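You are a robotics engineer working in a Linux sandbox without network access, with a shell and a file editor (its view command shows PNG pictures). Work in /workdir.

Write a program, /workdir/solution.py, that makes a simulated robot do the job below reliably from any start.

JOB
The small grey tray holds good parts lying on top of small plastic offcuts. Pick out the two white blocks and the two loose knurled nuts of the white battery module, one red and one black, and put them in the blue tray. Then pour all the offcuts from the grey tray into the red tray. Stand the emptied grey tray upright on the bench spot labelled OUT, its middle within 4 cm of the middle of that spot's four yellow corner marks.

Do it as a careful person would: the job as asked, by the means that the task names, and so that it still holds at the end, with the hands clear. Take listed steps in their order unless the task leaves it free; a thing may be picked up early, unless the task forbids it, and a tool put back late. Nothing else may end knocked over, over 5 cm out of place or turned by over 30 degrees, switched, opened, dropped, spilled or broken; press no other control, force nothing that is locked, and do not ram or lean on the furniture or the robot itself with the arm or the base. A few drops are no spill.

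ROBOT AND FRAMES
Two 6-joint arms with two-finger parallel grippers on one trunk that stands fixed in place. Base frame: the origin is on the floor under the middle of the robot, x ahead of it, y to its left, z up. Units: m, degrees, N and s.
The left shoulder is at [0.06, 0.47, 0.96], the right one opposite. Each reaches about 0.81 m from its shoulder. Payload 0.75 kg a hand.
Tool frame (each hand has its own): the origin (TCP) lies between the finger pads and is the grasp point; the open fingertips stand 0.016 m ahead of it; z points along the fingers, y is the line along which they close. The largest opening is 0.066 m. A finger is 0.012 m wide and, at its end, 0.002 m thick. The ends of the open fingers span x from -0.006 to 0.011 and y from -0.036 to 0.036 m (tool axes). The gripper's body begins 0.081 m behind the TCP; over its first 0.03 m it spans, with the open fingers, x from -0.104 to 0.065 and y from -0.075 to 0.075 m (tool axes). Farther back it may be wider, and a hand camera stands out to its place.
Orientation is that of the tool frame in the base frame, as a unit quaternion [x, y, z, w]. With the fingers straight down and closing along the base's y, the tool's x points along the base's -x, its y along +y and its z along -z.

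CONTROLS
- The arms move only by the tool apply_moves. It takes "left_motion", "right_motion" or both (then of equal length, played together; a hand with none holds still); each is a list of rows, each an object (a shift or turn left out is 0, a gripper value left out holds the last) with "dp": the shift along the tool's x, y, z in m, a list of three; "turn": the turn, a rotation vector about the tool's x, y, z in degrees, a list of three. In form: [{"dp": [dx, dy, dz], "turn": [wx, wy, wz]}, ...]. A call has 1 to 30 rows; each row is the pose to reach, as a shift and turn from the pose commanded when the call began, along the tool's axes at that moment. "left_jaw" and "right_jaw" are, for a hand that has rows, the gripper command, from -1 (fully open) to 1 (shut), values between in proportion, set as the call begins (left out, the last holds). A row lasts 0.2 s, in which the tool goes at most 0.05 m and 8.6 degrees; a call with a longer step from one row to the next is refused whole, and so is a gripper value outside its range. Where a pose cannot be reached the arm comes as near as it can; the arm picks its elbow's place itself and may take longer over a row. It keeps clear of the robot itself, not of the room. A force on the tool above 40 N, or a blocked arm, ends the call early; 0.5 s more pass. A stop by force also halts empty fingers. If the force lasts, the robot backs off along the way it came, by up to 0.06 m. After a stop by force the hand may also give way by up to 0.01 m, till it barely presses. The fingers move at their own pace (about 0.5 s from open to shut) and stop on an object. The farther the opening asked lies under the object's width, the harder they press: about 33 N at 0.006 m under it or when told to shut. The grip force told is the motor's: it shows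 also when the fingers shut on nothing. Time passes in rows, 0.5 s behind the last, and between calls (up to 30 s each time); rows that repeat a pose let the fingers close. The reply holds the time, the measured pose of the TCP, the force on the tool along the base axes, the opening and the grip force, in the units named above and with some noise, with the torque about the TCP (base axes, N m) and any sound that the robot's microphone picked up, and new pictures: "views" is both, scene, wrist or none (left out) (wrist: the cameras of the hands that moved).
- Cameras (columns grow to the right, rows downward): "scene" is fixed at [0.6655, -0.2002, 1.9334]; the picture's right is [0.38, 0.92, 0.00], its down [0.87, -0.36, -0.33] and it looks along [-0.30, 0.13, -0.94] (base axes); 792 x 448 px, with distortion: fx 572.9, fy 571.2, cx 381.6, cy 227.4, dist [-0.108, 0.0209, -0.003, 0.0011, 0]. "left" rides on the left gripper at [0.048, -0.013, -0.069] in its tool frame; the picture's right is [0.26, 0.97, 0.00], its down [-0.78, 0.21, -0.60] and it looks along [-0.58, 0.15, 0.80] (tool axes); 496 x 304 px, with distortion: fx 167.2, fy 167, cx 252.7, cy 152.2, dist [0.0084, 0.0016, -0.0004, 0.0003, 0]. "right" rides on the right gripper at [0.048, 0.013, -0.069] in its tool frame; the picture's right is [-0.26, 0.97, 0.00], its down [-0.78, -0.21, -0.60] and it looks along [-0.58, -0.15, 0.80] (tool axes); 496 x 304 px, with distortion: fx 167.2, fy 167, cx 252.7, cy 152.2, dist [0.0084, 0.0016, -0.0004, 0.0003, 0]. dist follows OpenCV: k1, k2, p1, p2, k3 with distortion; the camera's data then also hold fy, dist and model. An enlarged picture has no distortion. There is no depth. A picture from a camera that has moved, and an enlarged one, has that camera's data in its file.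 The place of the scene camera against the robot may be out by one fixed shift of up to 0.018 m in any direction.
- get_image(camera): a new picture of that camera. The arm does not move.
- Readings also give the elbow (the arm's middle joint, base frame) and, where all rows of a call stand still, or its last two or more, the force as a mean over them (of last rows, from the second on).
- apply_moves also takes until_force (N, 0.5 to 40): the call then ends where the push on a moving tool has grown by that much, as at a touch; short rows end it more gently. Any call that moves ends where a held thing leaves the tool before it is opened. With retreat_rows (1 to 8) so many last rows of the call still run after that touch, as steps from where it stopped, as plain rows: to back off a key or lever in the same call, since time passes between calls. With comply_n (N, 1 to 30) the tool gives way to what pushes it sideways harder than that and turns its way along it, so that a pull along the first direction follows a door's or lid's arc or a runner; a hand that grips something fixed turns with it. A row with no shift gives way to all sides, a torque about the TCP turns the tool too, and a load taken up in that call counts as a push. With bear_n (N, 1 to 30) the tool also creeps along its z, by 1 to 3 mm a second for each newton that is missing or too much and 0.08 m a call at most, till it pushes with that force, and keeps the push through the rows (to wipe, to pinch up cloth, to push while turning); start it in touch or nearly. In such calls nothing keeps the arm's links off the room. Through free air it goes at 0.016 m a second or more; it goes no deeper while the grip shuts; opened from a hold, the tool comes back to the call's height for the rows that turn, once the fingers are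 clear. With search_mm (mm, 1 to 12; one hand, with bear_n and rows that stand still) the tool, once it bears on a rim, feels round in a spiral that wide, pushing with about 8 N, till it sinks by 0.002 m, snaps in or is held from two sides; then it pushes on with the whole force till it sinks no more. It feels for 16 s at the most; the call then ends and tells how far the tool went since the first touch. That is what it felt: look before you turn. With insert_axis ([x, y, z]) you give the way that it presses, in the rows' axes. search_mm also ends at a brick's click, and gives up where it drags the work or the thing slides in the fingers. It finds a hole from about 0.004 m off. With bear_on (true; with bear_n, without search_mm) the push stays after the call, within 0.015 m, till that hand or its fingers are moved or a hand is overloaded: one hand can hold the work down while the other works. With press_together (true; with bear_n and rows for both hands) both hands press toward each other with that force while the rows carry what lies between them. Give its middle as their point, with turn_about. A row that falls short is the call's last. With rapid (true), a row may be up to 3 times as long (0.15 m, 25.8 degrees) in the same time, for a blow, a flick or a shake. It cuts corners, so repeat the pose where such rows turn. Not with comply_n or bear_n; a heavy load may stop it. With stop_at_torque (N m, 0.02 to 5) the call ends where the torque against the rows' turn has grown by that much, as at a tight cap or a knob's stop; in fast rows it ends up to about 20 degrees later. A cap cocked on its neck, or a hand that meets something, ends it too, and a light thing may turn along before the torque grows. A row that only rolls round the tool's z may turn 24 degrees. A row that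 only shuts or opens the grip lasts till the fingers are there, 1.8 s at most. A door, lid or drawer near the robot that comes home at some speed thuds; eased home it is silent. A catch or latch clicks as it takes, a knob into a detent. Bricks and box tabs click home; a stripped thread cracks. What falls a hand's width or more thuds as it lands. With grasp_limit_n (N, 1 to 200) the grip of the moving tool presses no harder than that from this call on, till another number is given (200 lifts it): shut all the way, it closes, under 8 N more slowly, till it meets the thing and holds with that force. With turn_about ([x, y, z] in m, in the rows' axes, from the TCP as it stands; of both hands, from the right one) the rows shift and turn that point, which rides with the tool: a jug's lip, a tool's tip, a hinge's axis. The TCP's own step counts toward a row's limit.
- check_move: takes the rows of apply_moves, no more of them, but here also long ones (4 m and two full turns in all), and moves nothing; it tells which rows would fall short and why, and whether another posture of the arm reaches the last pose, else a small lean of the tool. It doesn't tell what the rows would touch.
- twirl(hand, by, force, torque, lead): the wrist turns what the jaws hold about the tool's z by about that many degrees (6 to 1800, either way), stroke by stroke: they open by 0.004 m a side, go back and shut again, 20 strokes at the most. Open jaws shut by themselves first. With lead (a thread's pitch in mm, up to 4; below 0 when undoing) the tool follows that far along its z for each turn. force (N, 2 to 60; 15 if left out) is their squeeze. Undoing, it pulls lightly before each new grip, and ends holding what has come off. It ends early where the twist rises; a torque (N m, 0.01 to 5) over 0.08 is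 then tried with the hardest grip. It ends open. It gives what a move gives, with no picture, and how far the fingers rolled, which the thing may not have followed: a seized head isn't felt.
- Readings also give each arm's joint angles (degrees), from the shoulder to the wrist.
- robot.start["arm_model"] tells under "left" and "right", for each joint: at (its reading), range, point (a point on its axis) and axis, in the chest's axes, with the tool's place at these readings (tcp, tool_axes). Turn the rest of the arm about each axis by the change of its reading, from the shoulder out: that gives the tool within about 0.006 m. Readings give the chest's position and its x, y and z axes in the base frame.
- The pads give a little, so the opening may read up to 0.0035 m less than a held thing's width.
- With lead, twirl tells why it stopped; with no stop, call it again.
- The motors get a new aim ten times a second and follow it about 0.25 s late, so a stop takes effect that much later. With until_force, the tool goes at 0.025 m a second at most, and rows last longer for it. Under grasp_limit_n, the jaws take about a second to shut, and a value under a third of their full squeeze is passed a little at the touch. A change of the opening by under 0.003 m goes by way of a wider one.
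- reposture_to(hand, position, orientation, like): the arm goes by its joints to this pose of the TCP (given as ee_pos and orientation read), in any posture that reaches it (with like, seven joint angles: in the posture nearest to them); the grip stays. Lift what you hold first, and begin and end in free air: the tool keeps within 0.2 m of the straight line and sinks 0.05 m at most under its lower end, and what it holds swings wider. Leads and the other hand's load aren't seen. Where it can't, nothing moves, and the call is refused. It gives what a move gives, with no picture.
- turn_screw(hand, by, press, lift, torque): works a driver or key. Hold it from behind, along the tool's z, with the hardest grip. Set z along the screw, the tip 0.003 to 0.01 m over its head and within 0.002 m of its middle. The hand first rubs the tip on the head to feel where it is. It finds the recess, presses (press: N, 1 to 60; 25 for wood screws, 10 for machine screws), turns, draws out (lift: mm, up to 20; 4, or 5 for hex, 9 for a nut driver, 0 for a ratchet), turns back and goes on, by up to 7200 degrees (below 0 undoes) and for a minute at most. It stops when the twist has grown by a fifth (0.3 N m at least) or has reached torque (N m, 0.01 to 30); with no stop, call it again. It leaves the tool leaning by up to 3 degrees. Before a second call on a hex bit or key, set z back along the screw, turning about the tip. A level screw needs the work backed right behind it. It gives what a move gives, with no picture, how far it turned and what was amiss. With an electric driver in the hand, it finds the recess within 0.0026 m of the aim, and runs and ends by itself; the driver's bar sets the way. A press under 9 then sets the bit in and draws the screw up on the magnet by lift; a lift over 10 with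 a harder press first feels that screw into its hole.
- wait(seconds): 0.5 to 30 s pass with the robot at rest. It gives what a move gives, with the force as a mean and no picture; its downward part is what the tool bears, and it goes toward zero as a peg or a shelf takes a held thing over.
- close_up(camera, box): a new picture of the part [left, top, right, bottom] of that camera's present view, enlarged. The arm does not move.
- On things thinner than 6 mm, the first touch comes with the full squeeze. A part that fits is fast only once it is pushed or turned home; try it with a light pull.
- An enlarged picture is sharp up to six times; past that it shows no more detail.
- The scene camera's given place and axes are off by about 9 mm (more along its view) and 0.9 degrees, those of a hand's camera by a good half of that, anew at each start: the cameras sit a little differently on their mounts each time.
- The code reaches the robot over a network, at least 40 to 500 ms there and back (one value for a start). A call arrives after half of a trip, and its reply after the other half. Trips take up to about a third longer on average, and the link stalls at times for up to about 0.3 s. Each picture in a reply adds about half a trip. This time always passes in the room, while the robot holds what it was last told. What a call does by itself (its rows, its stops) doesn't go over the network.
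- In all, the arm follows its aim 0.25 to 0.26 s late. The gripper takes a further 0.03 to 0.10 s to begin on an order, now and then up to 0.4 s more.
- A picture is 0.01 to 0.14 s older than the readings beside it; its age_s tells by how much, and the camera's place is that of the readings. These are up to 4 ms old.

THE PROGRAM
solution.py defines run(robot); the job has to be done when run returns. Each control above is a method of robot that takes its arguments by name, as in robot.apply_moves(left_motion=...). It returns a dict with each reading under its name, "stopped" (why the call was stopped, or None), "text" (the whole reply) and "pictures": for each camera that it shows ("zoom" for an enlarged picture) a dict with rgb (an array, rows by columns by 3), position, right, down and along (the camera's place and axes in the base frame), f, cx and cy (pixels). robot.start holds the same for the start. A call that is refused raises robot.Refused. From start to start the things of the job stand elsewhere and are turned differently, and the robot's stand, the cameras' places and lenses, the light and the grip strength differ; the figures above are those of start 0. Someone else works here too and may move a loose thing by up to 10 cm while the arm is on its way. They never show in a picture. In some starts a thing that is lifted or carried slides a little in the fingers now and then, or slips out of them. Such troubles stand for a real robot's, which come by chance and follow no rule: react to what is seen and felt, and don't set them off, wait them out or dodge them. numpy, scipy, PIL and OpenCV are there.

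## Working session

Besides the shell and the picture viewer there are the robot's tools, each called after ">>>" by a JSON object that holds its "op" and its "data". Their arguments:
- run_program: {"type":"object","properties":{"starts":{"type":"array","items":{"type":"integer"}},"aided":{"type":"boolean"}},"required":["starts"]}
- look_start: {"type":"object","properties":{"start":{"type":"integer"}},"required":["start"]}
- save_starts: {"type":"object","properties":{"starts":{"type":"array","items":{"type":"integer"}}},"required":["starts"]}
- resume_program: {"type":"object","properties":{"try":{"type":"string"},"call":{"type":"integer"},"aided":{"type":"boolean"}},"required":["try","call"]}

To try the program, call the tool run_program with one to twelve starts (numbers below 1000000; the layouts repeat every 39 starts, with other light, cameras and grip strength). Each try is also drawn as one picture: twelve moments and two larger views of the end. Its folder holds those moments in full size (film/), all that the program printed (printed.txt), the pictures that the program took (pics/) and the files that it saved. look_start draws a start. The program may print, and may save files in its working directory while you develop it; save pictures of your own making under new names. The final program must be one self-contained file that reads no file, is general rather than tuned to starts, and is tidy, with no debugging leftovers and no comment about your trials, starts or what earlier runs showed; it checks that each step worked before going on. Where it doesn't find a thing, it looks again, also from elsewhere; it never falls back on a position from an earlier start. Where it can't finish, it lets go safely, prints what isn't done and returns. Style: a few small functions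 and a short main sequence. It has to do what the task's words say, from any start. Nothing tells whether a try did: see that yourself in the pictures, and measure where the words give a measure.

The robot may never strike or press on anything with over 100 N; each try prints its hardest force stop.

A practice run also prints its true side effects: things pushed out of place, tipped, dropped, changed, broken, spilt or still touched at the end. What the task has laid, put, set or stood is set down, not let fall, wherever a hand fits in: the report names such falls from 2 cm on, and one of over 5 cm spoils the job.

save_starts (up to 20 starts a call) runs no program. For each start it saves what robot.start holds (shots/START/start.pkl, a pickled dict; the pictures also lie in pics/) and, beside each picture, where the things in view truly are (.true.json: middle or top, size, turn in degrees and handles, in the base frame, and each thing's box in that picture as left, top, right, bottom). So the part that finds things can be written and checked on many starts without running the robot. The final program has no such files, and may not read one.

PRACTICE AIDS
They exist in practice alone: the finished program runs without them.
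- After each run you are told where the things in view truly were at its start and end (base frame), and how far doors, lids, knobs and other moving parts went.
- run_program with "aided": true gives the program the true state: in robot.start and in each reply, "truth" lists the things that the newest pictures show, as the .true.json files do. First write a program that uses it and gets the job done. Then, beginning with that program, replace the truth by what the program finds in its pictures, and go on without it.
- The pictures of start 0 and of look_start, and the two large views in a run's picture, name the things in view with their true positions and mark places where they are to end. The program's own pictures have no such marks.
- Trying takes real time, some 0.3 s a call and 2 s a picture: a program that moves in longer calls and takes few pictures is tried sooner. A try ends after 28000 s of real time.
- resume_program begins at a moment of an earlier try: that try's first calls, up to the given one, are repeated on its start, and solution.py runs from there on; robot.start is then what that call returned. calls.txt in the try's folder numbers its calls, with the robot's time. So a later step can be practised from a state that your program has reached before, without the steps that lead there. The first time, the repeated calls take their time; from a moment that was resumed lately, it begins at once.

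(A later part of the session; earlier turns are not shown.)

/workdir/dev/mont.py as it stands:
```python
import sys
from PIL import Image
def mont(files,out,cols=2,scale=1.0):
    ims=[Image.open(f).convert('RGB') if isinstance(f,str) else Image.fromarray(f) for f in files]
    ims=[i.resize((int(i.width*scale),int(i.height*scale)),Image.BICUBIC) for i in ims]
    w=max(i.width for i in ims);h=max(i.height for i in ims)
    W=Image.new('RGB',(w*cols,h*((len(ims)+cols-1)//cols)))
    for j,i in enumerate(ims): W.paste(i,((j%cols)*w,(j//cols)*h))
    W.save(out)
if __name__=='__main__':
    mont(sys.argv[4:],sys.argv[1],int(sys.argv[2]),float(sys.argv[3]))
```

```bash
cd /workdir; sed -n 420,800p dev/main.py
```

```text
                                 np.diag(np.repeat([0.02, 0.5], 3) ** -2.0), (5, 3, 2, 2, 2), 0.08)
    return mount(x) if matched.mean() > 0.6 else None


# ---------------------------------------------------------------- the arm

class Arm:
    """One arm, moved to true poses: it allows for its joints' lag and for errors in their readings."""

    def __init__(self, robot, side):
        self.robot, self.side, self.sign = robot, side, 1 if side == "left" else -1
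        self.shoulder = np.array([0.06, 0.47 * self.sign, 0.96])
        self.mirror = np.array([-self.sign, 1, 1, -self.sign, 1, -self.sign])
        self.offsets, self.doubt = np.zeros(6), None
        self.lag, self.way = LAG.copy(), np.ones(6, int)
        self.rest = pose(self.shoulder + (0.19, 0.15 * self.sign, 0.19), aim(38 * self.sign))
        self.mount = self.aimed = None
        # The thing in the fingers as it lay when gripped, its pose and points in the tool frame, its width.
        self.held = self.hold = self.load = self.width = None
        self.note(robot.start)

    def forward(self, q):
        upper, lower = [spin(q[0]) @ pitch(a) for a in (q[1] + ELBOW_BEND, q[1] + q[2])]
        axes = lower @ spin(q[3]) @ pitch(q[4]) @ spin(q[5])
        return pose(self.shoulder + UPPER_ARM * upper[:, 2] + FOREARM * lower[:, 2] + HAND * axes[:, 2], axes)

    def inverse(self, tool, like=(0, 0, 0, 0, 60, 0)):
        wrist = tool[:3, 3] - HAND * tool[:3, 2] - self.shoulder
        span, like = np.linalg.norm(wrist), np.array(like[3:])
        angle = lambda a, b, c: np.degrees(np.arccos(np.clip((a * a + b * b - c * c) / (2 * a * b), -1, 1)))
        lean = np.degrees(np.arccos(wrist[2] / span)) - angle(UPPER_ARM, span, FOREARM)
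        bend = 180 - angle(UPPER_ARM, FOREARM, span)
        rest = (spin(bearing(wrist)) @ pitch(lean + bend)).T @ tool[:3, :3]
        euler = np.array([bearing(rest[:, 2]), np.degrees(np.arccos(rest[2, 2].clip(-1, 1))),
                          bearing(rest[2] * (-1, 1, 0))])
        change = min(wrap(euler - like), wrap(euler * (1, -1, 1) + (180, 0, 180) - like),
                     key=lambda c: abs(c).sum())
        return np.r_[bearing(wrist), lean - ELBOW_BEND, bend + ELBOW_BEND, like + change]

    def trace(self, path, like=None, slack=0, jerk=30):
        """The joint angles along a path, or None if it is out of reach or jerks the wrist round."""
        angles = []
        for tool in path:
            q = self.inverse(tool) if like is None else self.inverse(tool, like)
            if (q < LIMITS[0] - slack * SLACK[0]).any() or (q > LIMITS[1] + slack * SLACK[1]).any():
                return None
            if angles and abs(q - like).max() > jerk:
                return None
            angles.append(like := q)
        return angles

    def reaches(self, *poses):
        return all(self.trace([tool]) for tool in poses)

    def outward(self, place):
        return bearing(place - self.shoulder)

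    def note(self, reply):
        self.reply, self.opening = reply, reply[f"{self.side}_width"]
        self.read = pose(reply[f"{self.side}_ee_pos"],
                         Rotation.from_quat(reply[f"{self.side}_orientation"]).as_matrix())
        self.joints = self.inverse(self.read, np.delete(reply[f"{self.side}_joint angles"], 2) * self.mirror)

    @property
    def angles(self):
        return self.joints + self.offsets

    @property
    def tool(self):
        return self.forward(self.angles)

    def jump(self, tool, like=None):
        """Go through free air by the joints; this also fixes the pose that later rows start from."""
        q = (self.inverse(tool) if like is None else self.inverse(tool, like)) - self.offsets
        self.way = (q > self.joints).astype(int)
        self.aimed = q - self.lag[self.way, range(6)]
        target = self.forward(self.aimed)
        try:
            self.note(self.robot.reposture_to(
                hand=self.side, position=target[:3, 3].tolist(),
                orientation=Rotation.from_matrix(target[:3, :3]).as_quat().tolist(),
                like=np.insert(self.aimed * self.mirror, 2, 0).tolist()))
        except self.robot.Refused as refusal:
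            self.aimed = self.joints - self.lag.mean(0)
            raise Trouble(f"the arm can't get there: {refusal}")

    def commands(self, path):
        """The aims that bring the lagging joints along a path of true joint angles."""
        extreme, aims = self.joints, []
        bias = (self.joints - self.aimed - self.lag[self.way, range(6)]).clip(-0.8, 0.8)
        for q in np.subtract(path, self.offsets):
            onward = (q - extreme) * (2 * self.way - 1)
            self.way = np.where(onward < -0.12, 1 - self.way, self.way)
            extreme = np.where((onward > 0) | (onward < -0.12), q, extreme)
            aims.append(q - self.lag[self.way, range(6)] - bias * np.exp(-abs(q - self.joints) / 10))
        return aims

    def play(self, path, **options):
        """Send commanded poses as rows, in as many calls as it takes."""
        for first in range(0, len(path), 16):
            start, rows = self.forward(self.aimed), path[first:first + 16]
            motion = [dict(zip(("dp", "turn"), (v.tolist() for v in difference(start, row)))) for row in rows]
            self.note(self.robot.apply_moves(**{f"{self.side}_motion": motion}, **options))
            if self.reply["stopped"]:
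                why = self.reply["stopped"]
                self.jump(raised(self.tool, 0.015), self.angles)
                raise Trouble(f"a move was stopped: {why}")
            self.aimed = self.inverse(rows[-1], self.angles)
            if self.held and not self.holds():
                raise Trouble(f"the {self.held.name} has slipped out")

    def move(self, *poses, opening=None, step=0.03, angle=6.5):
        path = self.trace(straight([self.tool, *poses], step, angle), self.angles, slack=2, jerk=50)
        if path is None:
            raise Trouble("a move is out of reach")
        aims = [self.forward(q) for q in (self.aimed, *self.commands(path))]
        jaw = {} if opening is None else {f"{self.side}_jaw": 1 - 2 * min(opening, JAW) / JAW}
        self.play(straight(aims, 0.048, 7.2), **jaw)
        surprise = (self.joints - self.aimed - self.lag[self.way, range(6)]).clip(-0.8, 0.8)
        self.lag[self.way, range(6)] += 0.25 * surprise
        self.lag = self.lag.clip(LAG - 1.2, LAG + 1.2)

    def lower(self, tool):
        """Come down on a pose slowly, taking out the last error just above it."""
        self.move(raised(tool, 0.007), step=0.012)
        if self.tool[2, 3] > tool[2, 3] + 0.019:
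            raise Trouble("something is in the way of the fingers")
        self.move(tool, step=0.005)

    def grip(self, opening):
        self.play([self.forward(self.aimed)] * 2, **{f"{self.side}_jaw": 1 - 2 * min(opening, JAW) / JAW})

    def grasp(self, thing, least, most):
        """Shut the fingers, and check by their opening that they hold the thing."""
        self.grip(0)
        if not least < self.opening < most:
            raise Trouble(f"the fingers have not closed on the {thing.name}")
        self.held, self.hold, self.width = thing, np.linalg.inv(self.tool) @ thing.frame, self.opening
        self.load = moved(self.hold, thing.corners())

    def holds(self):
        return self.held is not None and self.opening > 0.5 * self.width

    def overlook(self, place, distance, heading):
        """Put the hand camera this far from a place, leaning the hand no more than reach asks for."""
        ahead = np.array([0.048 - 0.26 * distance, 0, 0.966 * distance - 0.069])
        for lean in range(0, 61, 5):
            axes = turn(spin(self.outward(place))[:, 1], -lean) @ aim(heading)
            tool = pose(place - axes @ ahead, axes)
            if self.reaches(tool):
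                return tool
        raise Trouble("the place is too far to look at")

    def view(self, points=None):
        """A new picture from the hand, enlarged around the points if any, without fingers and load."""
        if points is None:
            picture = self.robot.get_image(camera=self.side)["pictures"][self.side]
        else:
            box = View(self.robot.start["pictures"][self.side], self.tool @ self.mount).zoom_box(points)
            picture = self.robot.close_up(camera=self.side, box=box)["pictures"]["zoom"]
        view = View(picture, self.tool @ self.mount)
        for own in (fingers(self.opening, [1]), fingers(self.opening, [-1]), self.load):
            if own is not None:
                view.hide(moved(self.tool, own))
        return view

    def calibrate(self):
        """Find the camera's mount; the brighter of two views leaves only the fingers dark."""
        before = self.robot.start["pictures"][self.side]["rgb"]
        picture = self.robot.get_image(camera=self.side)["pictures"][self.side]
        given = np.linalg.inv(self.read) @ camera_of(picture)
        self.mount = fit_mount(View({**picture, "rgb": np.maximum(before, picture["rgb"])}, given), self.opening)
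        if self.mount is None:
            raise Trouble("the fingers' outline is not clear in the hand camera")
        levers = np.transpose([self.forward(self.joints + d)[:3, 3] - self.read[:3, 3] for d in np.eye(6)])
        self.doubt = np.linalg.inv(np.eye(6) / 1.6 ** 2 + levers.T @ levers / 0.005 ** 2)

    def fit_tray(self, view, tray, leeway, reaches):
        """Fit the tray's place and the joints' offsets to its outline. Returns the tray or None."""
        hull = tray.hull()
        frame = lambda x: pose((*x[6:8], BENCH), spin(x[8]))
        camera = lambda x: np.linalg.inv(frame(x)) @ self.forward(self.joints + x[:6]) @ self.mount

        def model(near):
            segments = silhouette(hull, camera(near)[:3, 3])
            return lambda x: view.pixels(segments, camera(x))

        information = np.diag(np.r_[np.zeros(6), (leeway * np.array([1, 1, 500])) ** -2])
        information[:6, :6] = np.linalg.inv(self.doubt + np.eye(6) * 0.12 ** 2)
        cue, least = ("olive", 0.008) if tray.kind == "grey" else (tray.kind, 0.2)
        x, information, matched, seen = fit_edges(view.cue(cue), model, np.r_[self.offsets, tray.place[:2], tray.yaw],
                                                  information, reaches, least)
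        if matched.sum() < max(8, 0.65 * seen.sum()) or apart(x[6:8], tray.place[:2]) > 3 * leeway:
            return None
        self.offsets, self.doubt = x[:6], np.linalg.inv(information)[:6, :6]
        view.camera = self.tool @ self.mount
        return Box(tray.kind, x[6:8], x[8])


# ---------------------------------------------------------------- the bench

class Bench:
    """What is known of the things on the bench, and how much room they leave."""

    def __init__(self, robot):
        self.robot, self.shift = robot, np.zeros(3)
        self.trays, self.spot, self.clutter = {}, None, None
        self.sorted, self.taken, self.last_left = [], Counter(), None
        self.poured, self.setbacks = False, 0

    def view(self, points=None):
        """A new picture from the scene camera, enlarged around the points if any."""
        corrected = lambda picture: View(picture, pose(self.shift, np.eye(3)) @ camera_of(picture))
        if points is None:
            return corrected(self.robot.get_image(camera="scene")["pictures"]["scene"])
        box = corrected(self.robot.start["pictures"]["scene"]).zoom_box(points)
        return corrected(self.robot.close_up(camera="scene", box=box)["pictures"]["zoom"])

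    def discover(self, view):
        """Search a whole view for the trays and the spot. Tells whether all are known now."""
        for kind in {"red", "blue", "grey"} - set(self.trays):
            bonus = (lambda places: red_speck_near(view, places)) if kind == "grey" else None
            if tray := find_tray(view, kind, (0.48, 0), (0.28, 0.7), bonus=bonus):
                self.trays[kind] = tray
        if self.spot is None:
            self.spot = find_spot(view, (0.6, 0), (0.25, 0.6))
        return len(self.trays) == 3 and self.spot is not None

    def has_moved(self, kind):
        """Look for a tray with the scene camera, and note its new place if it has left the old one."""
        old = self.trays[kind]
        near = lambda places: 0.1 * (np.linalg.norm(places - old.place, axis=-1) < 0.022)
        new = find_tray(self.view(), kind, old.place, 0.15, old.yaw, near) or old
        if np.linalg.norm(new.place - old.place) > 0.022 or abs(new.yaw - old.yaw) > 12:
            self.trays[kind] = new
        return self.trays[kind] is not old

    def map_clutter(self, view):
        """Map the distance to the robot's base and to all large outlines beyond the trays."""
        places = grid((0.5, 0), (0.5, 1.0), 0.004, BENCH)
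        for tray in self.trays.values():
            view.hide(moved(tray.frame, tray.corners()))
        image = view.at(view.log, places)
        unseen = cv2.dilate(np.isnan(image[..., 0]).astype("u1"), disc(7)) > 0
        edges = cv2.Canny((np.nan_to_num(image) * 45).astype("u1"), 14, 24) * ~unseen
        edges[places[..., 0] < np.mean([tray.place[0] for tray in self.trays.values()]) + 0.04] = 0
        edges[cv2.dilate((view.at(view.cue("yellow"), places) > 0.15).astype("u1"), disc(5)) > 0] = 0
        _, labels, stats, _ = cv2.connectedComponentsWithStats(cv2.dilate(edges, disc(5)))
        solid = (edges > 0) & (stats[labels, 2:4].max(-1) > 21) | (places[..., 0] < 0.17)
        self.clutter = cv2.distanceTransform((~solid).astype("u1"), cv2.DIST_L2, 5) * 0.004

    def to_clutter(self, points):
        cells = np.round(((points - self.shift)[..., :2] - (0, -1.0)) / 0.004).astype(int).clip(0, (250, 500))
        return self.clutter[cells[..., 0], cells[..., 1]]

    def sorted_parts(self):
        blue = self.trays["blue"]
        return [Box(kind, moved(blue.frame, place), blue.yaw + yaw, FLOOR) for kind, place, yaw in self.sorted]

    def note_sorted(self, parts):
        blue = self.trays["blue"]
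        self.sorted = [(part.kind, moved(np.linalg.inv(blue.frame), part.place), part.yaw - blue.yaw) for part in parts]

    def note_left(self, thing):
        """Note where the hand has left a thing, or lost it."""
        self.last_left = thing.place
        if thing.kind == "grey":
            self.trays["grey"] = thing
        elif self.tray_at(thing.place) is self.trays["blue"]:
            self.note_sorted([*self.sorted_parts(), thing])

    def tray_at(self, place):
        return next((tray for tray in self.trays.values() if tray.outside(place) < 0), None)

    def room(self, tool, opening, boxes):
        """The least gap between the hand and the clutter or these boxes; fingers may go into trays."""
        tips = fingers(opening)
        points = moved(tool, np.r_[tips, BODY])
        gaps = np.maximum(self.to_clutter(points), points[:, 2] - CLUTTER_TOP)
        for box in boxes:
            aside = box.outside(points)
            if box.kind in VIEW_FROM:
                aside[:len(tips)] = np.maximum(aside, -aside - WALL)[:len(tips)]
            gaps = np.minimum(gaps, np.maximum(aside, points[:, 2] - box.top))
        return min(gaps[:len(tips)].min(), gaps[len(tips):].min() - 0.003)

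    def flying(self, tool, load, margin=0.014):
        """The lowest pose above or below this one in which hand and load clear all that is under them."""
        points = moved(tool, np.r_[BODY, load])
        ground = np.where(self.to_clutter(points) < 0.02, CLUTTER_TOP, BENCH + 0.006)
        for box in (*self.trays.values(), *self.sorted_parts()):
            ground = np.maximum(ground, box.top * (box.outside(points) < 0.022))
        return raised(tool, (ground + margin - points[:, 2]).max())

    def route(self, path, load):
        """These poses, raised into an arch over all that lies between the first and the last."""
        heights = np.array([max(tool[2, 3], self.flying(tool, load)[2, 3]) for tool in path])
        for _ in range(300):
            heights[1:-1] = np.maximum(heights[1:-1], (heights[2:] + heights[:-2]) / 2)
        return [raised(tool, height - tool[2, 3]) for tool, height in zip(path, heights)]


# ---------------------------------------------------------------- plans

def best(options):
    """The last item of the option whose first item, its cost, is least; None without options."""
    return min(options, key=lambda option: option[0], default=(None,))[-1]


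def plan_grasp(bench, arm, part, others):
    """The pose and opening that take a part with the most room around the fingers."""
    block, options = part.kind == "block", []
    # A hand that must lean to reach the blue tray grasps leaning, so that the part comes down flatter.
    lean = np.interp(np.linalg.norm(bench.trays["blue"].place - arm.shoulder), (0.6 if block else 0.7, 0.76), (0, 25))
    touch = part.place + UP * (0.0115 if block else 0.0085)
    headings = part.yaw + np.arange(0, 360, 90) if block else bench.trays["grey"].yaw + np.arange(0, 360, 15)
    for heading, tilt in product(headings, (0, 10, -10, 20, -20, 30, -30, 40)):
        axes, swing = aim(heading, tilt), abs(wrap(heading - arm.outward(touch)))
        tool = pose(touch - axes @ (PAD - UP * 0.004), axes)
        if swing > 110 or not arm.reaches(tool, raised(tool, 0.05)):
            continue
        width = part.size[int(abs(wrap(heading - part.yaw, 180)) < 45)]
        for spare in (0.004, 0.0055, 0.007):
            room = min(spare, bench.room(tool, width + 2 * spare, [*bench.trays.values(), *others]))
            if room > 0:
                cost = -room - 0.1 * spare + 5e-5 * abs(tilt - lean) + 5e-6 * swing + 0.1 * width
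                options.append((cost, (tool, width + 2 * spare, width)))
    return best(options)


def rest_at(bench, arm, place, others):
    """The most upright pose that rests the load at this place of the blue tray's floor, if there is room."""
    lowest = np.r_[arm.load, fingers(arm.opening)[:4] + UP * 0.002]
    for tilt in range(0, 51, 5):
        axes = aim(arm.outward(place), tilt)
        tool = pose(place - axes @ arm.load.mean(0), axes)
        tool = raised(tool, FLOOR + 0.002 - moved(tool, lowest)[:, 2].min())
        if arm.reaches(tool) and arm.trace([raised(tool, 0.035)], slack=1):
            load = moved(tool, arm.load)
            gaps = [-bench.trays["blue"].outside(load).max() - WALL, *(part.outside(load).min() for part in others)]
            room = bench.room(tool, arm.opening + RELEASE, [*bench.trays.values(), *others])
            return tool if min(gaps) > 0.005 and room > 0.002 else None
    return None


def pack(patches, shoulder):
    """As many of the (place, pose) patches as can take a part each, the outermost first."""
    middle, packed = np.mean([place for place, _ in patches], 0), []
    for place, tool in sorted(patches, key=lambda patch: -2 * apart(patch[0], shoulder) - apart(patch[0], middle)):
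        if all(apart(place, other) > 0.042 for other, _ in packed):
            packed.append((place, tool))
    return packed


def plan_drop(bench, arm, to_come):
    """The pose that sets the load in the blue tray, as near at hand as leaves room for the parts to come."""
    blue, others = bench.trays["blue"], bench.sorted_parts()
    spacing = lambda place: min([0.046, *(apart(place, part.place) for part in others)])
    effort = lambda place: (apart(place, bench.trays["grey"].place) + 3 * max(0.55, apart(place, arm.shoulder))
                            + 6 * max(-0.04, blue.outside(place)) - 6 * spacing(place))
    places = moved(blue.frame, grid((0, 0), np.divide(blue.size[:2], 2) - 0.022, 0.0075, 0).reshape(-1, 3))
    free = []
    for place in sorted(places, key=effort):
        if (tool := rest_at(bench, arm, place, others)) is not None:
            free.append((place, tool))
            if len(pack(free, arm.shoulder)) > to_come:
                break
    if free:
        return pack(free, arm.shoulder)[0][1]
    crowded = (rest_at(bench, arm, place, []) for place in sorted(places, key=spacing, reverse=True))
    return next((tool for tool in crowded if tool is not None), None)


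def pour_path(bench, hold, target, heading, rise, roll, count):
    """Roll the held tray over, its lowest corner as close above the target as the hand allows."""
    size, load = SIZES["grey"], moved(hold, Box("grey", (0, 0), 0).corners())
    tilt = np.degrees(np.arccos(-hold[2, 2]))
    down = -(aim(heading, tilt + rise, roll) @ hold[:3, :3])[2]
    spout = np.r_[np.sign(down[:2]) * (np.divide(size[:2], 2) - 0.015), size[2] + 0.03]
    path = []
    for s in np.linspace(0, 1, count):
```

```bash
cd /workdir; sed -n 800,1250p dev/main.py; cat dev/tail.py; cat dev/build.sh; cat dev/ed.py
```

```text
    for s in np.linspace(0, 1, count):
        axes = aim(heading, tilt + s * rise, s * roll)
        path.append(bench.flying(pose(target - axes @ moved(hold, spout * min(1, 1.6 * s)), axes), load, 0.018))
    return path


def plan_pour(bench, arm, tool, hold):
    """The cost and poses of the best pour into the red tray, from this pose with this hold."""
    red, options = bench.trays["red"], {}
    side, steep = -np.sign(hold[1, 3]), 50 - np.degrees(np.arccos(-hold[2, 2]))
    targets = grid((0, 0), (0.08, 0.027), 0.027, 0).reshape(-1, 3)
    for local, swing, (rise, roll) in product(targets, range(-90, 91, 15), ((42, 155), (52, 140))):
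        target = moved(red.frame, local)
        shape = (target, arm.outward(target) + swing, rise + 2 * steep, side * roll)
        first, last = pour_path(bench, hold, *shape, 2)
        if arm.reaches(first) and arm.trace([last], slack=1):
            fall = moved(last @ hold, Box("grey", (0, 0), 0).corners())[:, 2].min() - FLOOR
            around = abs(wrap(shape[1] - bearing(tool[:3, 2])))
            cost = 20 * fall + 25 * red.outside(target) + 4 * abs(local[0]) + around / 150
            options.setdefault((swing, roll), []).append((cost, shape))
    cheapest = lambda group: sorted(group, key=lambda option: option[0])
    for cost, shape in cheapest(option for group in options.values() for option in cheapest(group)[:2]):
        path = pour_path(bench, hold, *shape, 28)
        if arm.trace(path):
            return cost, path
    return None


def plan_stand(bench, arm, hold):
    """The cost and the pose of the best way to stand the held tray on the spot."""
    options = []
    for shift, yaw in product(grid((0, 0), 0.012, 0.012, 0).reshape(-1, 3), range(0, 360, 10)):
        tray = Box("grey", bench.spot + shift, yaw)
        tool = tray.frame @ np.linalg.inv(hold)
        if abs(wrap(bearing(tool[:3, 2]) - arm.outward(tray.place))) < 80 and arm.reaches(tool, raised(tool, 0.045)):
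            room = min(bench.room(tool, PINCH_OPENING, [bench.trays["red"], bench.trays["blue"]]),
                       bench.to_clutter(moved(tray.frame, tray.corners())).min(), 0.03)
            if room > 0.003:
                cost = 40 * np.linalg.norm(shift) - 80 * room + abs(wrap(yaw - 90, 180)) / 60
                options.append((cost, (cost, tool)))
    return best(options)


def plan_pinch(bench, arm, to_pour):
    """The pose that pinches a wall of the grey tray so that the rest of the job is within reach."""
    tray, options = bench.trays["grey"], []
    for side, way in product(range(4), (90, -90)):
        out = tray.yaw + 90 * side
        place = tray.place + spin(out) @ (tray.size[side % 2] / 2 - WALL / 2, 0.005 * np.sign(way), 0.036)
        tools = {tilt: pose(place, aim(out + way, tilt)) for tilt in (50, 43, 36)}
        rooms = {tilt: min(0.0025, bench.room(tool, PINCH_OPENING, bench.trays.values())) for tilt, tool in tools.items()}
        tilt = max(rooms, key=rooms.get)
        tool, hold = tools[tilt], np.linalg.inv(tools[tilt]) @ tray.frame
        if rooms[tilt] < 0 or abs(wrap(out + way - arm.outward(place))) > 80 or not arm.reaches(tool, raised(tool, 0.06)):
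            continue
        stand = plan_stand(bench, arm, hold)
        pour = plan_pour(bench, arm, tool, hold) if to_pour else (0,)
        if pour and (stand or to_pour):
            options.append((pour[0] + (stand[0] if stand else 20) - 500 * rooms[tilt] + side % 2, tool))
    return best(options)


# ---------------------------------------------------------------- steps

def travel(bench, arm, tool, opening=None):
    """Take the hand and its load to a pose, or as little above it as is safe."""
    load = fingers(opening or arm.opening) if arm.load is None else arm.load
    line = [arm.tool, *straight([arm.tool, tool], 0.025, 6)]
    # Dipping the fingers on the way keeps the wrist from stretching out, where it would whirl round.
    for dip in (0, 10, 20, 30):
        dips = dip * np.sin(np.linspace(0, np.pi, len(line)))
        path = bench.route([pose(p[:3, 3], turn(spin(arm.outward(p[:3, 3]))[:, 1], a) @ p[:3, :3])
                            for p, a in zip(line, dips)], load)
        if arm.trace(path, arm.angles, slack=2, jerk=42):
            return arm.move(*path, opening=opening if arm.load is None else None)
    raise Trouble("there is no way for the hand to its goal")


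def let_go(bench, arm):
    """Open shut fingers a little and lift them clear."""
    if arm.held:
        frame = arm.tool @ arm.hold
        bench.note_left(Box(arm.held.kind, moved(arm.tool, arm.load.mean(0)), bearing(frame[:3, 0])))
    arm.held = arm.load = None
    if arm.reply[f"{arm.side}_grip_force"] > 1:
        arm.grip(arm.opening + RELEASE)
    clear = bench.flying(arm.tool, fingers(arm.opening), 0.024)
    arm.move(raised(arm.tool, max(0.005, clear[2, 3] - arm.tool[2, 3])))


def set_down(bench, arm, tool):
    travel(bench, arm, raised(tool, 0.03))
    arm.lower(tool)
    let_go(bench, arm)


def survey(bench, arms):
    """Find the trays and the spot, from the hands too if the scene camera misses one."""
    for arm in arms:
        arm.jump(arm.rest)
    scene = bench.view()
    complete = bench.discover(scene) or bench.discover(bench.view())
    for arm, y in product(arms, (0.3, 0.0)):
        if not complete:
            place = np.array([0.5, y * arm.sign, BENCH])
            arm.jump(arm.overlook(place, 0.36, arm.outward(place)))
            picture = bench.robot.get_image(camera=arm.side)["pictures"][arm.side]
            complete = bench.discover(View(picture, camera_of(picture)))
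            arm.jump(arm.rest)
    if not complete:
        raise Trouble("the three trays and the spot are not all in sight")
    bench.map_clutter(scene)


def locate(bench, arm, kind):
    """Find a tray from above, wherever it is now, and return the hand's view of it."""
    for attempt in range(4):
        old, outward = bench.trays[kind], arm.outward(bench.trays[kind].place)
        heading = outward + wrap(old.yaw - 90 - outward + (0, 35, -35)[(attempt + bench.setbacks) % 3], 180)
        travel(bench, arm, arm.overlook(old.place, VIEW_FROM[kind] + 0.025 * attempt, heading), JAW)
        view = arm.view()
        found = find_tray(view, kind, old.place, 0.14, old.yaw)
        tray = found and arm.fit_tray(view, found, 0.02, (10, 6, 4, 3, 2.5))
        bench.trays[kind] = tray or found or old
        if tray and np.linalg.norm(tray.place - old.place) < 0.2 * VIEW_FROM[kind]:
            return view
        if not found:
            bench.has_moved(kind)
    raise Trouble(f"the {kind} tray is not where it was seen")


def look_closely(bench, arm, kind):
    """Refine a tray's place and the arm's offsets in an enlarged view. Returns it and whether they fit."""
    old = bench.trays[kind]
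    view = arm.view(moved(old.frame, old.corners() * 1.15))
    tray = arm.fit_tray(view, old, 0.004, (16, 10, 6, 4, 4))
    bench.trays[kind] = tray or old
    return view, tray is not None


def come_down(bench, arm, kind, plan, height, opening=None):
    """Lower the hand to a pose planned at a tray, after making sure that the tray has stayed in place."""
    stayed = False
    for _ in range(4):
        tool, before = plan(), bench.trays[kind]
        if tool is None:
            raise Trouble(f"there is no room or reach for the hand at the {before.name}")
        travel(bench, arm, raised(tool, height), opening)
        if look_closely(bench, arm, kind)[1] or stayed:
            return arm.lower(bench.trays[kind].frame @ np.linalg.inv(before.frame) @ tool)
        locate(bench, arm, kind)
        stayed = apart(bench.trays[kind].place, before.place) < 0.01
    raise Trouble(f"the {before.name} does not stay in place")


def parts_in(bench, arm, kind):
    """The good parts that lie in a tray, blocks first."""
    locate(bench, arm, kind)
    view, tray = look_closely(bench, arm, kind)[0], bench.trays[kind]
    return [part for sort in GOOD_PARTS for part in find_parts(view, sort, tray.place, 0.6 * tray.size[0], tray)]


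def offcuts_left(bench, arm):
    """Take the arm away and look into the grey tray with the scene camera."""
    travel(bench, arm, arm.rest)
    tray = bench.trays["grey"]
    view = bench.view(moved(tray.frame, tray.corners() * 1.6))
    tray = find_tray(view, "grey", tray.place, 0.024, tray.yaw)
    return tray is not None and is_littered(view, tray)


def strays(bench, arm, place):
    """The good parts that lie loose on the bench around a place."""
    place = np.r_[place[:2], BENCH]
    travel(bench, arm, arm.overlook(place, 0.28, arm.outward(place) + (0, 35, -35)[bench.setbacks % 3]), JAW)
    view = arm.view(grid(place, 0.16, 0.16, BENCH).reshape(-1, 3))
    for tray in bench.trays.values():
        view.hide(moved(tray.frame, tray.corners()))
    parts = [part for kind in GOOD_PARTS for part in find_parts(view, kind, place, 0.2)]
    return sorted((part for part in parts if bench.to_clutter(part.place) > 0.045),
                  key=lambda part: apart(part.place, place))


def align(bench, arm):
    """Find the spot's marks from the hand, and bring the scene camera in line with that."""
    travel(bench, arm, arm.overlook(bench.spot, 0.28, arm.outward(bench.spot)))
    spot = find_spot(arm.view(), bench.spot, 0.06)
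    if spot is not None:
        bench.shift += spot - bench.spot
        bench.spot = spot


def get_ready(bench, arm):
    """Bring the hand camera, the arm and the scene camera in line with each other."""
    grey = bench.trays["grey"]
    arm.jump(arm.overlook(grey.place, VIEW_FROM["grey"] + 0.04 * bench.setbacks, 25 * arm.sign * bench.setbacks))
    arm.calibrate()
    locate(bench, arm, "grey")
    align(bench, arm)
    return True


def still_missing(bench, arm):
    """The good parts that have not been taken or are not to be seen in the blue tray."""
    found = parts_in(bench, arm, "blue")
    seen = [part for part in found if bench.taken[part.kind]]
    hidden = [old for old in bench.sorted_parts() if all(part.outside(old.place) > 0.01 for part in seen)]
    bench.note_sorted(seen + hidden)
    return GOOD_PARTS - (Counter(part.kind for part in seen) & bench.taken)


def next_part(bench, arm, missing):
    """A missing part and its neighbours, from the grey tray or else from the bench."""
    parts = parts_in(bench, arm, "grey")
    for place in (bench.last_left, bench.trays["grey"].place, bench.trays["blue"].place):
        if place is not None and not any(missing[part.kind] for part in parts):
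            parts = strays(bench, arm, place)
    for part in parts:
        others = [other for other in parts if other is not part]
        if missing[part.kind] and (plan := plan_grasp(bench, arm, part, others)):
            return part, plan
    raise Trouble(f"no {' or '.join(missing)} is found where the fingers can take it")


def take(bench, arm, part, plan):
    """Grasp a part after a second look from just above it."""
    tool, opening, width = plan
    travel(bench, arm, tool, opening)
    in_tray = bench.tray_at(part.place)
    view = look_closely(bench, arm, "grey")[0] if in_tray else arm.view(moved(part.frame, part.corners() * (4, 4, 1)))
    again = find_parts(view, part.kind, part.place, 0.04 if in_tray else 0.06, in_tray and bench.trays["grey"])
    seen = best((np.linalg.norm(new.place - part.place), new) for new in again)
    if seen is None or np.linalg.norm(seen.place - part.place) > (0.012 if in_tray else 0.025):
        raise Trouble(f"the {part.name} is not where it was seen")
    arm.lower(pose(seen.place - part.place, np.eye(3)) @ tool)
    arm.grasp(Box(part.kind, seen.place, part.yaw, part.place[2]), 0.01, width + 0.005)
    bench.taken[part.kind] += 1
    arm.move(bench.flying(arm.tool, arm.load, 0.018))


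def sort_parts(bench, arm):
    """Move one more good part to the blue tray, or tell that all are seen there."""
    missing = still_missing(bench, arm)
    if missing:
        take(bench, arm, *next_part(bench, arm, missing))
        come_down(bench, arm, "blue", lambda: plan_drop(bench, arm, sum(missing.values()) - 1), 0.03)
        let_go(bench, arm)
    return not missing


def pinch(bench, arm, to_pour):
    """Pinch a wall of the grey tray."""
    come_down(bench, arm, "grey", lambda: plan_pinch(bench, arm, to_pour), 0, PINCH_OPENING)
    arm.grasp(bench.trays["grey"], 0.0008, 0.006)
    del bench.trays["grey"]


def pour(bench, arm):
    """Empty the held tray into the red one and turn it upright again."""
    for _ in range(3):
        plan = plan_pour(bench, arm, arm.tool, arm.hold)
        if plan is None:
            raise Trouble("the red tray is out of reach with this hold")
        path = plan[1]
        travel(bench, arm, path[0])
        if not bench.has_moved("red"):
            break
    arm.move(*path)
    arm.move(*path[-2:-5:-1], *path[-3:])
    bench.poured = True
    arm.move(*path[::-1])


def clear_tray(bench, arm):
    """Pour the grey tray out and stand it on the spot, or tell that it is seen there empty."""
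    if not bench.poured:
        locate(bench, arm, "red")
    locate(bench, arm, "grey")
    look_closely(bench, arm, "grey")
    full = not bench.poured or offcuts_left(bench, arm)
    if not full and np.linalg.norm(bench.trays["grey"].place - bench.spot) < 0.028:
        return True
    pinch(bench, arm, full)
    if full:
        pour(bench, arm)
    plan = plan_stand(bench, arm, arm.hold)
    if plan is None:
        raise Trouble("the spot is out of reach with this hold")
    set_down(bench, arm, plan[1])
    return False


def persist(step, bench, arm, rounds):
    """Repeat a step till it tells that its goal is reached; after trouble, put back what is held."""
    for _ in range(rounds):
        try:
            done = step(bench, arm)
            bench.setbacks = 0
            if done:
                return True
        except Trouble as trouble:
            print("Setback:", trouble)
            bench.setbacks += 1
            if arm.holds():
                set_down(bench, arm, arm.held.frame @ np.linalg.inv(arm.hold))
            else:
                let_go(bench, arm)
    return False


def run(robot):
    bench, arms = Bench(robot), [Arm(robot, side) for side in ("left", "right")]
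    try:
        survey(bench, arms)
        arm = arms[int(bench.trays["grey"].place[1] < 0)]
        if not persist(get_ready, bench, arm, 4):
            raise Trouble("nothing is sorted or poured, as the hand camera can't be brought in line")
        if not persist(sort_parts, bench, arm, 12):
            print("Not done: not all good parts are seen in the blue tray")
            if GOOD_PARTS - bench.taken:
                raise Trouble("nothing is poured, as a good part may still be in the grey tray")
        if not persist(clear_tray, bench, arm, 6):
            print("Not done: the grey tray is not seen empty on the spot")
        travel(bench, arm, arm.rest)
    except Trouble as trouble:
        print("Not done:", trouble)


# ---- development logging
import pickle as _pk, traceback as _tb, time as _time
np.set_printoptions(precision=1, suppress=True, linewidth=220)
_LOG, _LINES = [], []
def _say(*a):
    _LINES.append(' '.join(str(x) for x in a))
class _Rb:
    def __init__(s, r): s.r, s.start, s.Refused, s.clock = r, r.start, r.Refused, 0
    def __getattr__(s, n):
        def f(**k):
            o = getattr(s.r, n)(**k); s.clock = o.get('clock', s.clock); _LOG.append((n, k, o)); return o
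        return f
def _wrap(owner, name, show):
    g = owner if isinstance(owner, dict) else None
    f = g[name] if g else getattr(owner, name)
    def w(*a, **k):
        t = _time.process_time()
        try: r = f(*a, **k)
        except Trouble as e:
            _say('#%d' % len(_LOG), name, 'TROUBLE', e); raise
        s = show(r, *a, **k)
        if s is not None: _say('#%d' % len(_LOG), '%.0fs' % _R[0].clock, name, s, ('cpu %.1f' % (_time.process_time() - t)) * (_time.process_time() - t > 1.5))
        return r
    if g: g[name] = w
    else: setattr(owner, name, w)
_R = [None]
_bx = lambda b: 'None' if b is None else '%s%s%.0f' % (b.kind, b.place[:2] * 1e3, b.yaw)
_tl = lambda t: 'None' if t is None else '%s h%.0f t%.0f' % (t[:3, 3] * 1e3, bearing(t[:3, 2] - t[:3, 0]), np.degrees(np.arccos(np.clip(-t[2, 2], -1, 1))))
_err = lambda arm, t: 'err %s %s F%s' % ((arm.tool[:3, 3] - t[:3, 3]) * 1e3, difference(t, arm.tool)[1], np.round(arm.reply[arm.side + '_ft_force']).astype(int))
G = globals()
_wrap(Arm, 'move', lambda r, arm, *p, **k: _tl(p[-1]) + ' ' + _err(arm, p[-1]) + ' w%.1f' % (arm.opening * 1e3))
_wrap(Arm, 'jump', lambda r, arm, t, *a: _tl(t) + ' ' + _err(arm, t))
_wrap(Arm, 'grip', lambda r, arm, o: '%.1f -> %.1f %s' % (o * 1e3, arm.opening * 1e3, _tl(arm.tool)))
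_wrap(Arm, 'calibrate', lambda r, arm: str(arm.mount[:3, 3] * 1e3))
_wrap(Arm, 'fit_tray', lambda r, arm, *a: _bx(r) + ' off %s' % arm.offsets)
_wrap(Bench, 'has_moved', lambda r, b, k: '%s %s' % (r, _bx(b.trays[k])))
_wrap(Bench, 'discover', lambda r, b, v: ' '.join(map(_bx, b.trays.values())) + ' spot %s' % (None if b.spot is None else b.spot[:2] * 1e3))
_wrap(G, 'find_parts', lambda r, v, k, *a: ' '.join(map(_bx, r)) if r else None)
_wrap(G, 'align', lambda r, b, *a: 'shift %s spot %s' % (b.shift * 1e3, b.spot * 1e3))
_wrap(G, 'plan_grasp', lambda r, *a: 'None' if r is None else _tl(r[0]) + ' o%.0f' % (r[1] * 1e3))
_wrap(G, 'plan_drop', lambda r, *a: _tl(r))
_wrap(G, 'plan_pinch', lambda r, *a: _tl(r))
_wrap(G, 'let_go', lambda *a: '')
_wrap(G, 'look_closely', lambda *a: None)
_wrap(Arm, 'lower', lambda *a: None)
_wrap(Arm, 'play', lambda *a, **k: None)
_run = run
def run(robot):
    _R[0] = r = _Rb(robot)
    try: _run(r)
    except Exception: print(_tb.format_exc()[-900:])
    finally:
        open('log.txt', 'w').write('\n'.join(_LINES) + '\n')
        _pk.dump((robot.start, _LOG), open('log.pkl', 'wb'))
        print('calls', len(_LOG), 'clock', r.clock)
cd /workdir; if [ "$1" = final ]; then cp dev/main.py solution.py; else cat dev/main.py dev/tail.py > solution.py; fi; python -c "import ast;ast.parse(open('/workdir/solution.py').read())"
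s=open('/workdir/dev/main.py').read()
def rep(a,b,n=1):
    global s
    assert s.count(a)>=1,a
    s=s.replace(a,b) if n==0 else s.replace(a,b,n)
def between(a,b,new):
    global s
    i=s.index(a); j=s.index(b,i) if b else len(s)
    s=s[:i]+new+s[j:]
def save(): open('/workdir/dev/main.py','w').write(s)
```

```bash
cd /workdir; cat dev/show.py; sed -n '/^#7[0-9]/,$p' runs/016_start53/log.txt | cut -c1-170 | head -120
```

```text
"""show.py cols scale run:call,call ..."""
import sys,pickle; sys.path.insert(0,'/workdir/dev')
from mont import mont
ims=[]
for a in sys.argv[3:]:
    run,ids=a.split(':'); L=pickle.load(open(f'/workdir/runs/{run}/log.pkl','rb'))[1]
    ims+=[list(L[int(i)-1][2]['pictures'].values())[0]['rgb'] for i in ids.split(',')]
mont(ims,'/workdir/dev/a.png',int(sys.argv[1]),float(sys.argv[2]))
#70 115s grip 36.0 -> 35.8 [ 369.2 -119.1  910.4] h-63 t30 
#71 116s move [ 369.2 -119.1  945.9] h-63 t30 err [ 0.6 -1.2  1.8] [-0.  -0.4 -0.1] F[-1  2 -8] w35.8 
#71 116s let_go  
#72 121s move [ 381.3  -55.4 1059.9] h-119 t35 err [ 0.2  0.5 -2.5] [ 0.1  0.1 -0.3] F[ 12 -19   2] w65.9 
#73 121s fit_tray blue[ 413.3 -183.3]122 off [-0.5 -0.3  0.2 -0.  -2.3 -0.1] 
#74 121s fit_tray blue[ 413.  -183.7]122 off [-0.5 -0.4  0.2 -0.  -2.1 -0.1] 
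#74 121s find_parts block[ 389.7 -169.7]-62 block[ 419.1 -131.3]-59 
#74 121s find_parts red nut[ 368.2 -123.9]-90 
#76 129s move [426.4 101.1 980. ] h-3 t0 err [1.7 0.  3.1] [ 0.5 -0.2 -0.2] F[ 3 -5  5] w65.9 
#77 129s fit_tray grey[423.3  98. ]88 off [-0.5 -0.3  0.2 -0.  -2.2 -0.2] 
#78 129s fit_tray grey[422.7  98.2]88 off [-0.5 -0.3  0.2 -0.  -2.1 -0.1] 
#78 129s find_parts black nut[406.6  96.1]0 
#78 129s plan_grasp [409.9  96.  907.5] h-2 t0 o37 
#79 132s move [409.9  96.  950. ] h-2 t0 err [ 0.8 -0.7  0.8] [ 0.2 -0.4  0.1] F[ 20 -21   3] w37.1 
#80 132s fit_tray grey[423.9  97.6]88 off [-0.5 -0.4  0.2  0.  -2.2 -0.2] 
#80 132s find_parts black nut[407.3  95.4]0 
#81 134s move [410.6  95.3 914.5] h-2 t0 err [-0.7 -0.6  2.8] [ 0.  -0.2 -0.2] F[ 4 -3  7] w37.1 
#82 136s move [410.6  95.3 907.5] h-2 t0 err [-0.5 -1.1 -0.4] [0.3 0.1 0.3] F[ 7 -8 13] w36.8 
#83 137s grip 0.0 -> 24.0 [410.3  94.1 907.1] h-3 t0 
#84 play TROUBLE the black nut has slipped out
#84 move TROUBLE the black nut has slipped out
#85 140s grip 11.0 -> 10.9 [411.7  95.3 962.1] h-3 t0 
#86 141s move [411.7  95.3 967.1] h-3 t0 err [-0.4 -0.3 -1.4] [0.  0.1 0.1] F[ 3 -3 -6] w10.9 
#86 141s let_go  
#88 148s move [ 373.6  -61.2 1061.9] h-99 t30 err [ 0.2 -0.7 -1.6] [ 0.1  0.1 -0.1] F[-15  26 -12] w65.9 
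#89 148s fit_tray blue[ 413.5 -182.6]121 off [-0.5 -0.3  0.2  0.2 -2.3  0. ] 
#90 148s fit_tray blue[ 414.  -183.4]121 off [-0.5 -0.3  0.2  0.2 -2.4  0.1] 
#90 148s find_parts block[ 389.6 -169.1]-63 block[ 419.8 -131.4]-60 
#90 148s find_parts red nut[ 369.8 -123.7]-45 
#92 156s move [426.  99. 980.] h33 t0 err [ 0.4  0.  -0.2] [ 0.2 -0.1 -0.1] F[ 4 -4  4] w65.9 
#93 156s fit_tray grey[424.4  97.9]87 off [-0.5 -0.4  0.1  0.1 -2.4  0.1] 
#94 156s fit_tray grey[424.3  97.7]87 off [-0.5 -0.3  0.1  0.2 -2.4  0.1] 
#94 156s find_parts black nut[401.9 132.7]0 
#94 156s plan_grasp [401.9 131.5 907.9] h-93 t10 o37 
#96 164s move [401.9 131.5 951.2] h-93 t10 err [-0.1  0.4  2.4] [-0.4 -0.2 -0.2] F[ 16 -16   2] w37.1 
#97 164s fit_tray grey[424.  96.]88 off [-0.6 -0.4  0.2  0.6 -2.4 -0.1] 
#98 165s move [402.  132.9 961.4] h-92 t10 err [-0.  -0.1 -0.7] [0.4 0.2 0.3] F[-1  0 -9] w37.1 
#98 165s let_go  
#99 170s move [ 332.4  -86.4 1063.3] h-20 t30 err [ 0.2 -0.3  0.8] [ 0.1 -0.2  0.1] F[-13  27 -11] w65.9 
#100 170s fit_tray blue[ 415.4 -183.7]122 off [-0.6 -0.3  0.2  0.5 -2.6 -0.4] 
#101 170s fit_tray blue[ 416.  -184.8]122 off [-0.6 -0.3  0.2  0.4 -2.8 -0.7] 
#101 170s find_parts block[ 390.2 -172.8]-63 block[ 421.5 -133.3]-59 
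#101 170s find_parts red nut[ 374.  -123.3]-45 
#102 174s move [426.   94.5 980. ] h-37 t0 err [0.4 1.  4.4] [ 0.2 -0.5 -0.1] F[ 2 -3  5] w65.9 
#103 174s fit_tray grey[426.3  96. ]88 off [-0.6 -0.3  0.2  0.4 -2.6 -0.7] 
#104 174s fit_tray grey[425.1  97.1]88 off [-0.6 -0.3  0.2  0.4 -2.3 -0.8] 
#104 174s find_parts black nut[433.5  77.5]0 
#104 174s plan_grasp [432.5  77.8 907.9] h-17 t20 o34 
#105 178s move [432.5  77.8 951.8] h-17 t20 err [-0.4 -0.   0.1] [0.1 0.3 0.2] F[ 16 -19   1] w33.9 
#106 178s fit_tray grey[426.   98.6]89 off [-0.7 -0.3  0.   0.5 -2.4 -0.8] 
#107 179s move [432.2  76.9 961.8] h-17 t20 err [-1.8 -0.  -1.4] [ 0.1 -0.   0.2] F[ 1  2 -9] w33.9 
#107 179s let_go  
#109 187s move [ 381.1  -58.  1059.9] h-120 t35 err [-0.2  0.3 -2.3] [ 0.3  0.1 -0.1] F[-15  23 -10] w65.9 
#110 187s fit_tray blue[ 415.5 -183. ]123 off [-0.7 -0.3  0.   0.6 -2.3 -0.8] 
#111 187s fit_tray blue[ 415.  -183.1]123 off [-0.7 -0.3  0.   0.5 -2.2 -0.8] 
#111 187s find_parts block[ 391.4 -169.4]-62 block[ 420.5 -130.9]-58 
#111 187s find_parts red nut[ 369.4 -123.9]-90 
#113 195s move [428.5  98.5 980. ] h-1 t0 err [ 0.1 -1.4 -0.7] [ 0.2 -0.3  0.1] F[ 2 -3  6] w65.9 
#114 195s fit_tray grey[424.6  98.2]88 off [-0.7 -0.3  0.   0.5 -2.1 -0.8] 
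#115 195s fit_tray grey[423.9  98.4]88 off [-0.7 -0.2  0.1  0.4 -2.1 -0.7] 
#116 198s move [ 391.5  114.  1081.5] h-47 t0 err [-0.3 -1.1 -0.3] [ 0.2 -0.1 -0.2] F[ -1   2 -10] w65.9 
#118 200s move [ 406.5  116.1 1081.5] h-46 t0 err [0.7 2.8 2.1] [-0.1  0.   0. ] F[-21  20 -16] w65.9 
#120 204s move [ 356.6  -75.7 1042.1] h-61 t30 err [ 1.5 -0.7 -1. ] [-0.2  0.2 -0.2] F[-12  23  -6] w65.9 
#121 204s find_parts block[ 588.6 -373.3]0 
#121 204s find_parts black nut[ 594.5 -378.1]0 black nut[ 266.8 -263.7]0 
#121 204s plan_grasp None 
#121 204s plan_grasp None 
#122 206s move [ 358.1  -76.4 1046.1] h-61 t30 err [-0.4  0.2  0.3] [0.1 0.1 0.4] F[-15  27 -10] w65.9 
#122 206s let_go  
#123 209s move [ 375.   -60.6 1061.8] h-98 t30 err [-0.9  0.4 -3.2] [ 0.4  0.2 -0. ] F[ -2   1 -10] w65.9 
#124 209s fit_tray blue[ 414.7 -182.6]122 off [-0.7 -0.2  0.   0.5 -2.3 -0.6] 
#125 209s fit_tray blue[ 415.1 -183.3]122 off [-0.7 -0.3 -0.   0.5 -2.3 -0.5] 
#125 209s find_parts block[ 390.7 -169.3]-63 block[ 420.3 -131. ]-59 
#125 209s find_parts red nut[ 370.5 -123.9]-90 
#127 217s move [426.   99.8 980. ] h33 t0 err [ 1.2 -1.4  3.6] [ 0.6 -0.3 -0.2] F[ 2 -1  5] w65.9 
#128 217s fit_tray grey[425.   97.9]88 off [-0.6 -0.3 -0.   0.4 -2.3 -0.5] 
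#129 217s fit_tray grey[424.9  97.6]88 off [-0.6 -0.3 -0.   0.4 -2.4 -0.5] 
#129 217s find_parts black nut[405.3 133.3]0 
#129 217s plan_grasp [405.2 132.2 907.9] h-92 t10 o37 
#131 224s move [405.2 132.2 951.2] h-92 t10 err [ 0.8 -1.9  2.5] [-0.6 -0.4  0.1] F[ 14 -15   0] w37.1 
#132 224s fit_tray grey[424.7  95.9]88 off [-0.7 -0.3  0.1  0.7 -2.3 -0.7] 
#133 226s move [406.  131.3 961.4] h-92 t10 err [-1.8  1.2 -3.5] [ 0.6  0.3 -0.3] F[-1  0 -9] w37.1 
#133 226s let_go  
#134 230s move [ 333.4  -86.6 1063.4] h-20 t30 err [0.7 2.5 1.2] [-0.1  0.  -0.1] F[-14  29 -12] w65.9 
#135 230s fit_tray blue[ 416.3 -183.4]122 off [-0.7 -0.2  0.   0.7 -2.5 -0.9] 
#136 230s fit_tray blue[ 416.9 -184.3]122 off [-0.7 -0.2  0.   0.6 -2.7 -1.1] 
#136 230s find_parts block[ 391.1 -172.5]-63 block[ 422.  -132.5]-58 
#136 230s find_parts red nut[ 374.4 -123.1]-45 
#137 234s move [426.7  94.4 980.1] h-37 t0 err [ 0.3  2.8 -2. ] [-0.2 -0.  -0.2] F[ 2 -2  5] w65.9 
#138 234s fit_tray grey[425.8  96. ]89 off [-0.7 -0.2  0.   0.5 -2.5 -1.1] 
#139 234s fit_tray grey[424.6  97.1]89 off [-0.7 -0.2  0.   0.5 -2.2 -1.1] 
#139 234s find_parts black nut[433.   77.5]0 
#139 234s plan_grasp [432.   77.8 907.9] h-16 t20 o34 
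#140 238s move [432.   77.8 951.8] h-16 t20 err [-0.8 -3.2 -2.1] [0.1 0.3 0.3] F[ 16 -19   1] w33.9 
#141 238s fit_tray grey[425.7  98.4]89 off [-0.7 -0.3 -0.   0.5 -2.3 -1.1] 
#141 238s find_parts black nut[427.4  78.2]0 
#142 240s move [426.4  78.5 914.9] h-16 t20 err [1.2 0.5 2. ] [ 0.  -0.4 -0.1] F[1 0 5] w33.9 
#143 241s move [426.4  78.5 907.9] h-16 t20 err [ 0.5  0.8 -1.4] [-0.1 -0.2 -0.2] F[ 3 -3  7] w33.9 
#144 242s grip 0.0 -> 0.0 [426.1  79.6 903.2] h-16 t20 
#145 244s grip 11.0 -> 10.9 [426.2  79.7 903.2] h-16 t20 
#146 245s move [426.2  79.7 961.8] h-16 t20 err [-1.8 -0.4  1.7] [ 0.4  0.1 -0.3] F[ 1  1 -8] w10.9 
#146 245s let_go  
#148 252s move [ 381.8  -57.4 1059.7] h-119 t35 err [-2.3 -1.1 -1.5] [ 0.4 -0.3  0.1] F[-15  22 -10] w65.9 
#149 252s fit_tray blue[ 415.  -183.6]122 off [-0.7 -0.2  0.   0.6 -2.3 -1. ] 
#150 252s fit_tray blue[ 414.7 -183.8]122 off [-0.7 -0.2 -0.   0.6 -2.2 -1. ] 
#150 252s find_parts block[ 391.4 -170.3]-62 block[ 420.3 -131.4]-59 
#150 252s find_parts red nut[ 369.3 -124.5]-90 
#152 260s move [428.2  98.3 980.1] h-1 t0 err [ 0.6  0.  -1.9] [-0.3  0.   0. ] F[ 4 -2  5] w65.9 
#153 260s fit_tray grey[424.2  98.7]88 off [-0.7 -0.3 -0.   0.5 -2.2 -0.9] 
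#154 260s fit_tray grey[423.6  98.7]88 off [-0.6 -0.2  0.   0.3 -2.1 -0.8] 
#154 260s find_parts black nut[437.6  65.8]0 
#154 260s plan_grasp None 
#155 263s move [428.4  98.6 982.9] h-1 t0 err [-0.6  0.  -0. ] [ 0.   0.3 -0.1] F[-19  17  -8] w65.9 
#155 263s let_go  
#157 269s move [ 374.8  -61.3 1061.8] h-98 t30 err [-0.2  2.5  0.6] [-0.2  0.1 -0.2] F[-16  25 -11] w65.9 
#158 269s fit_tray blue[ 415.1 -182.2]122 off [-0.6 -0.2 -0.   0.5 -2.2 -0.6] 
#159 269s fit_tray blue[ 415.5 -182.9]122 off [-0.6 -0.2 -0.   0.5 -2.3 -0.6] 
#159 269s find_parts block[ 391.2 -169. ]-62 block[ 420.5 -130.7]-59 
#159 269s find_parts red nut[ 370.6 -123.7]-45 
#161 276s move [425.7 100.1 980. ] h33 t0 err [ 0.7 -0.5 -2.3] [-0.2  0.   0.2] F[ 3 -2  4] w65.9 
```

```bash
cd /workdir; python dev/show.py 3 0.6 016_start53:80,94,97,104,115; ls runs/016_start53 runs/016_start53/film | head -40
```

```text
runs/016_start53:
calls.txt
film
film.png
log.pkl
log.txt
pics
printed.txt
solution.py

runs/016_start53/film:
00_0s.png
01_25s.png
02_45s.png
03_69s.png
04_86s.png
05_113s.png
06_137s.png
07_174s.png
08_206s.png
09_258s.png
10_307s.png
11_351s.png
```

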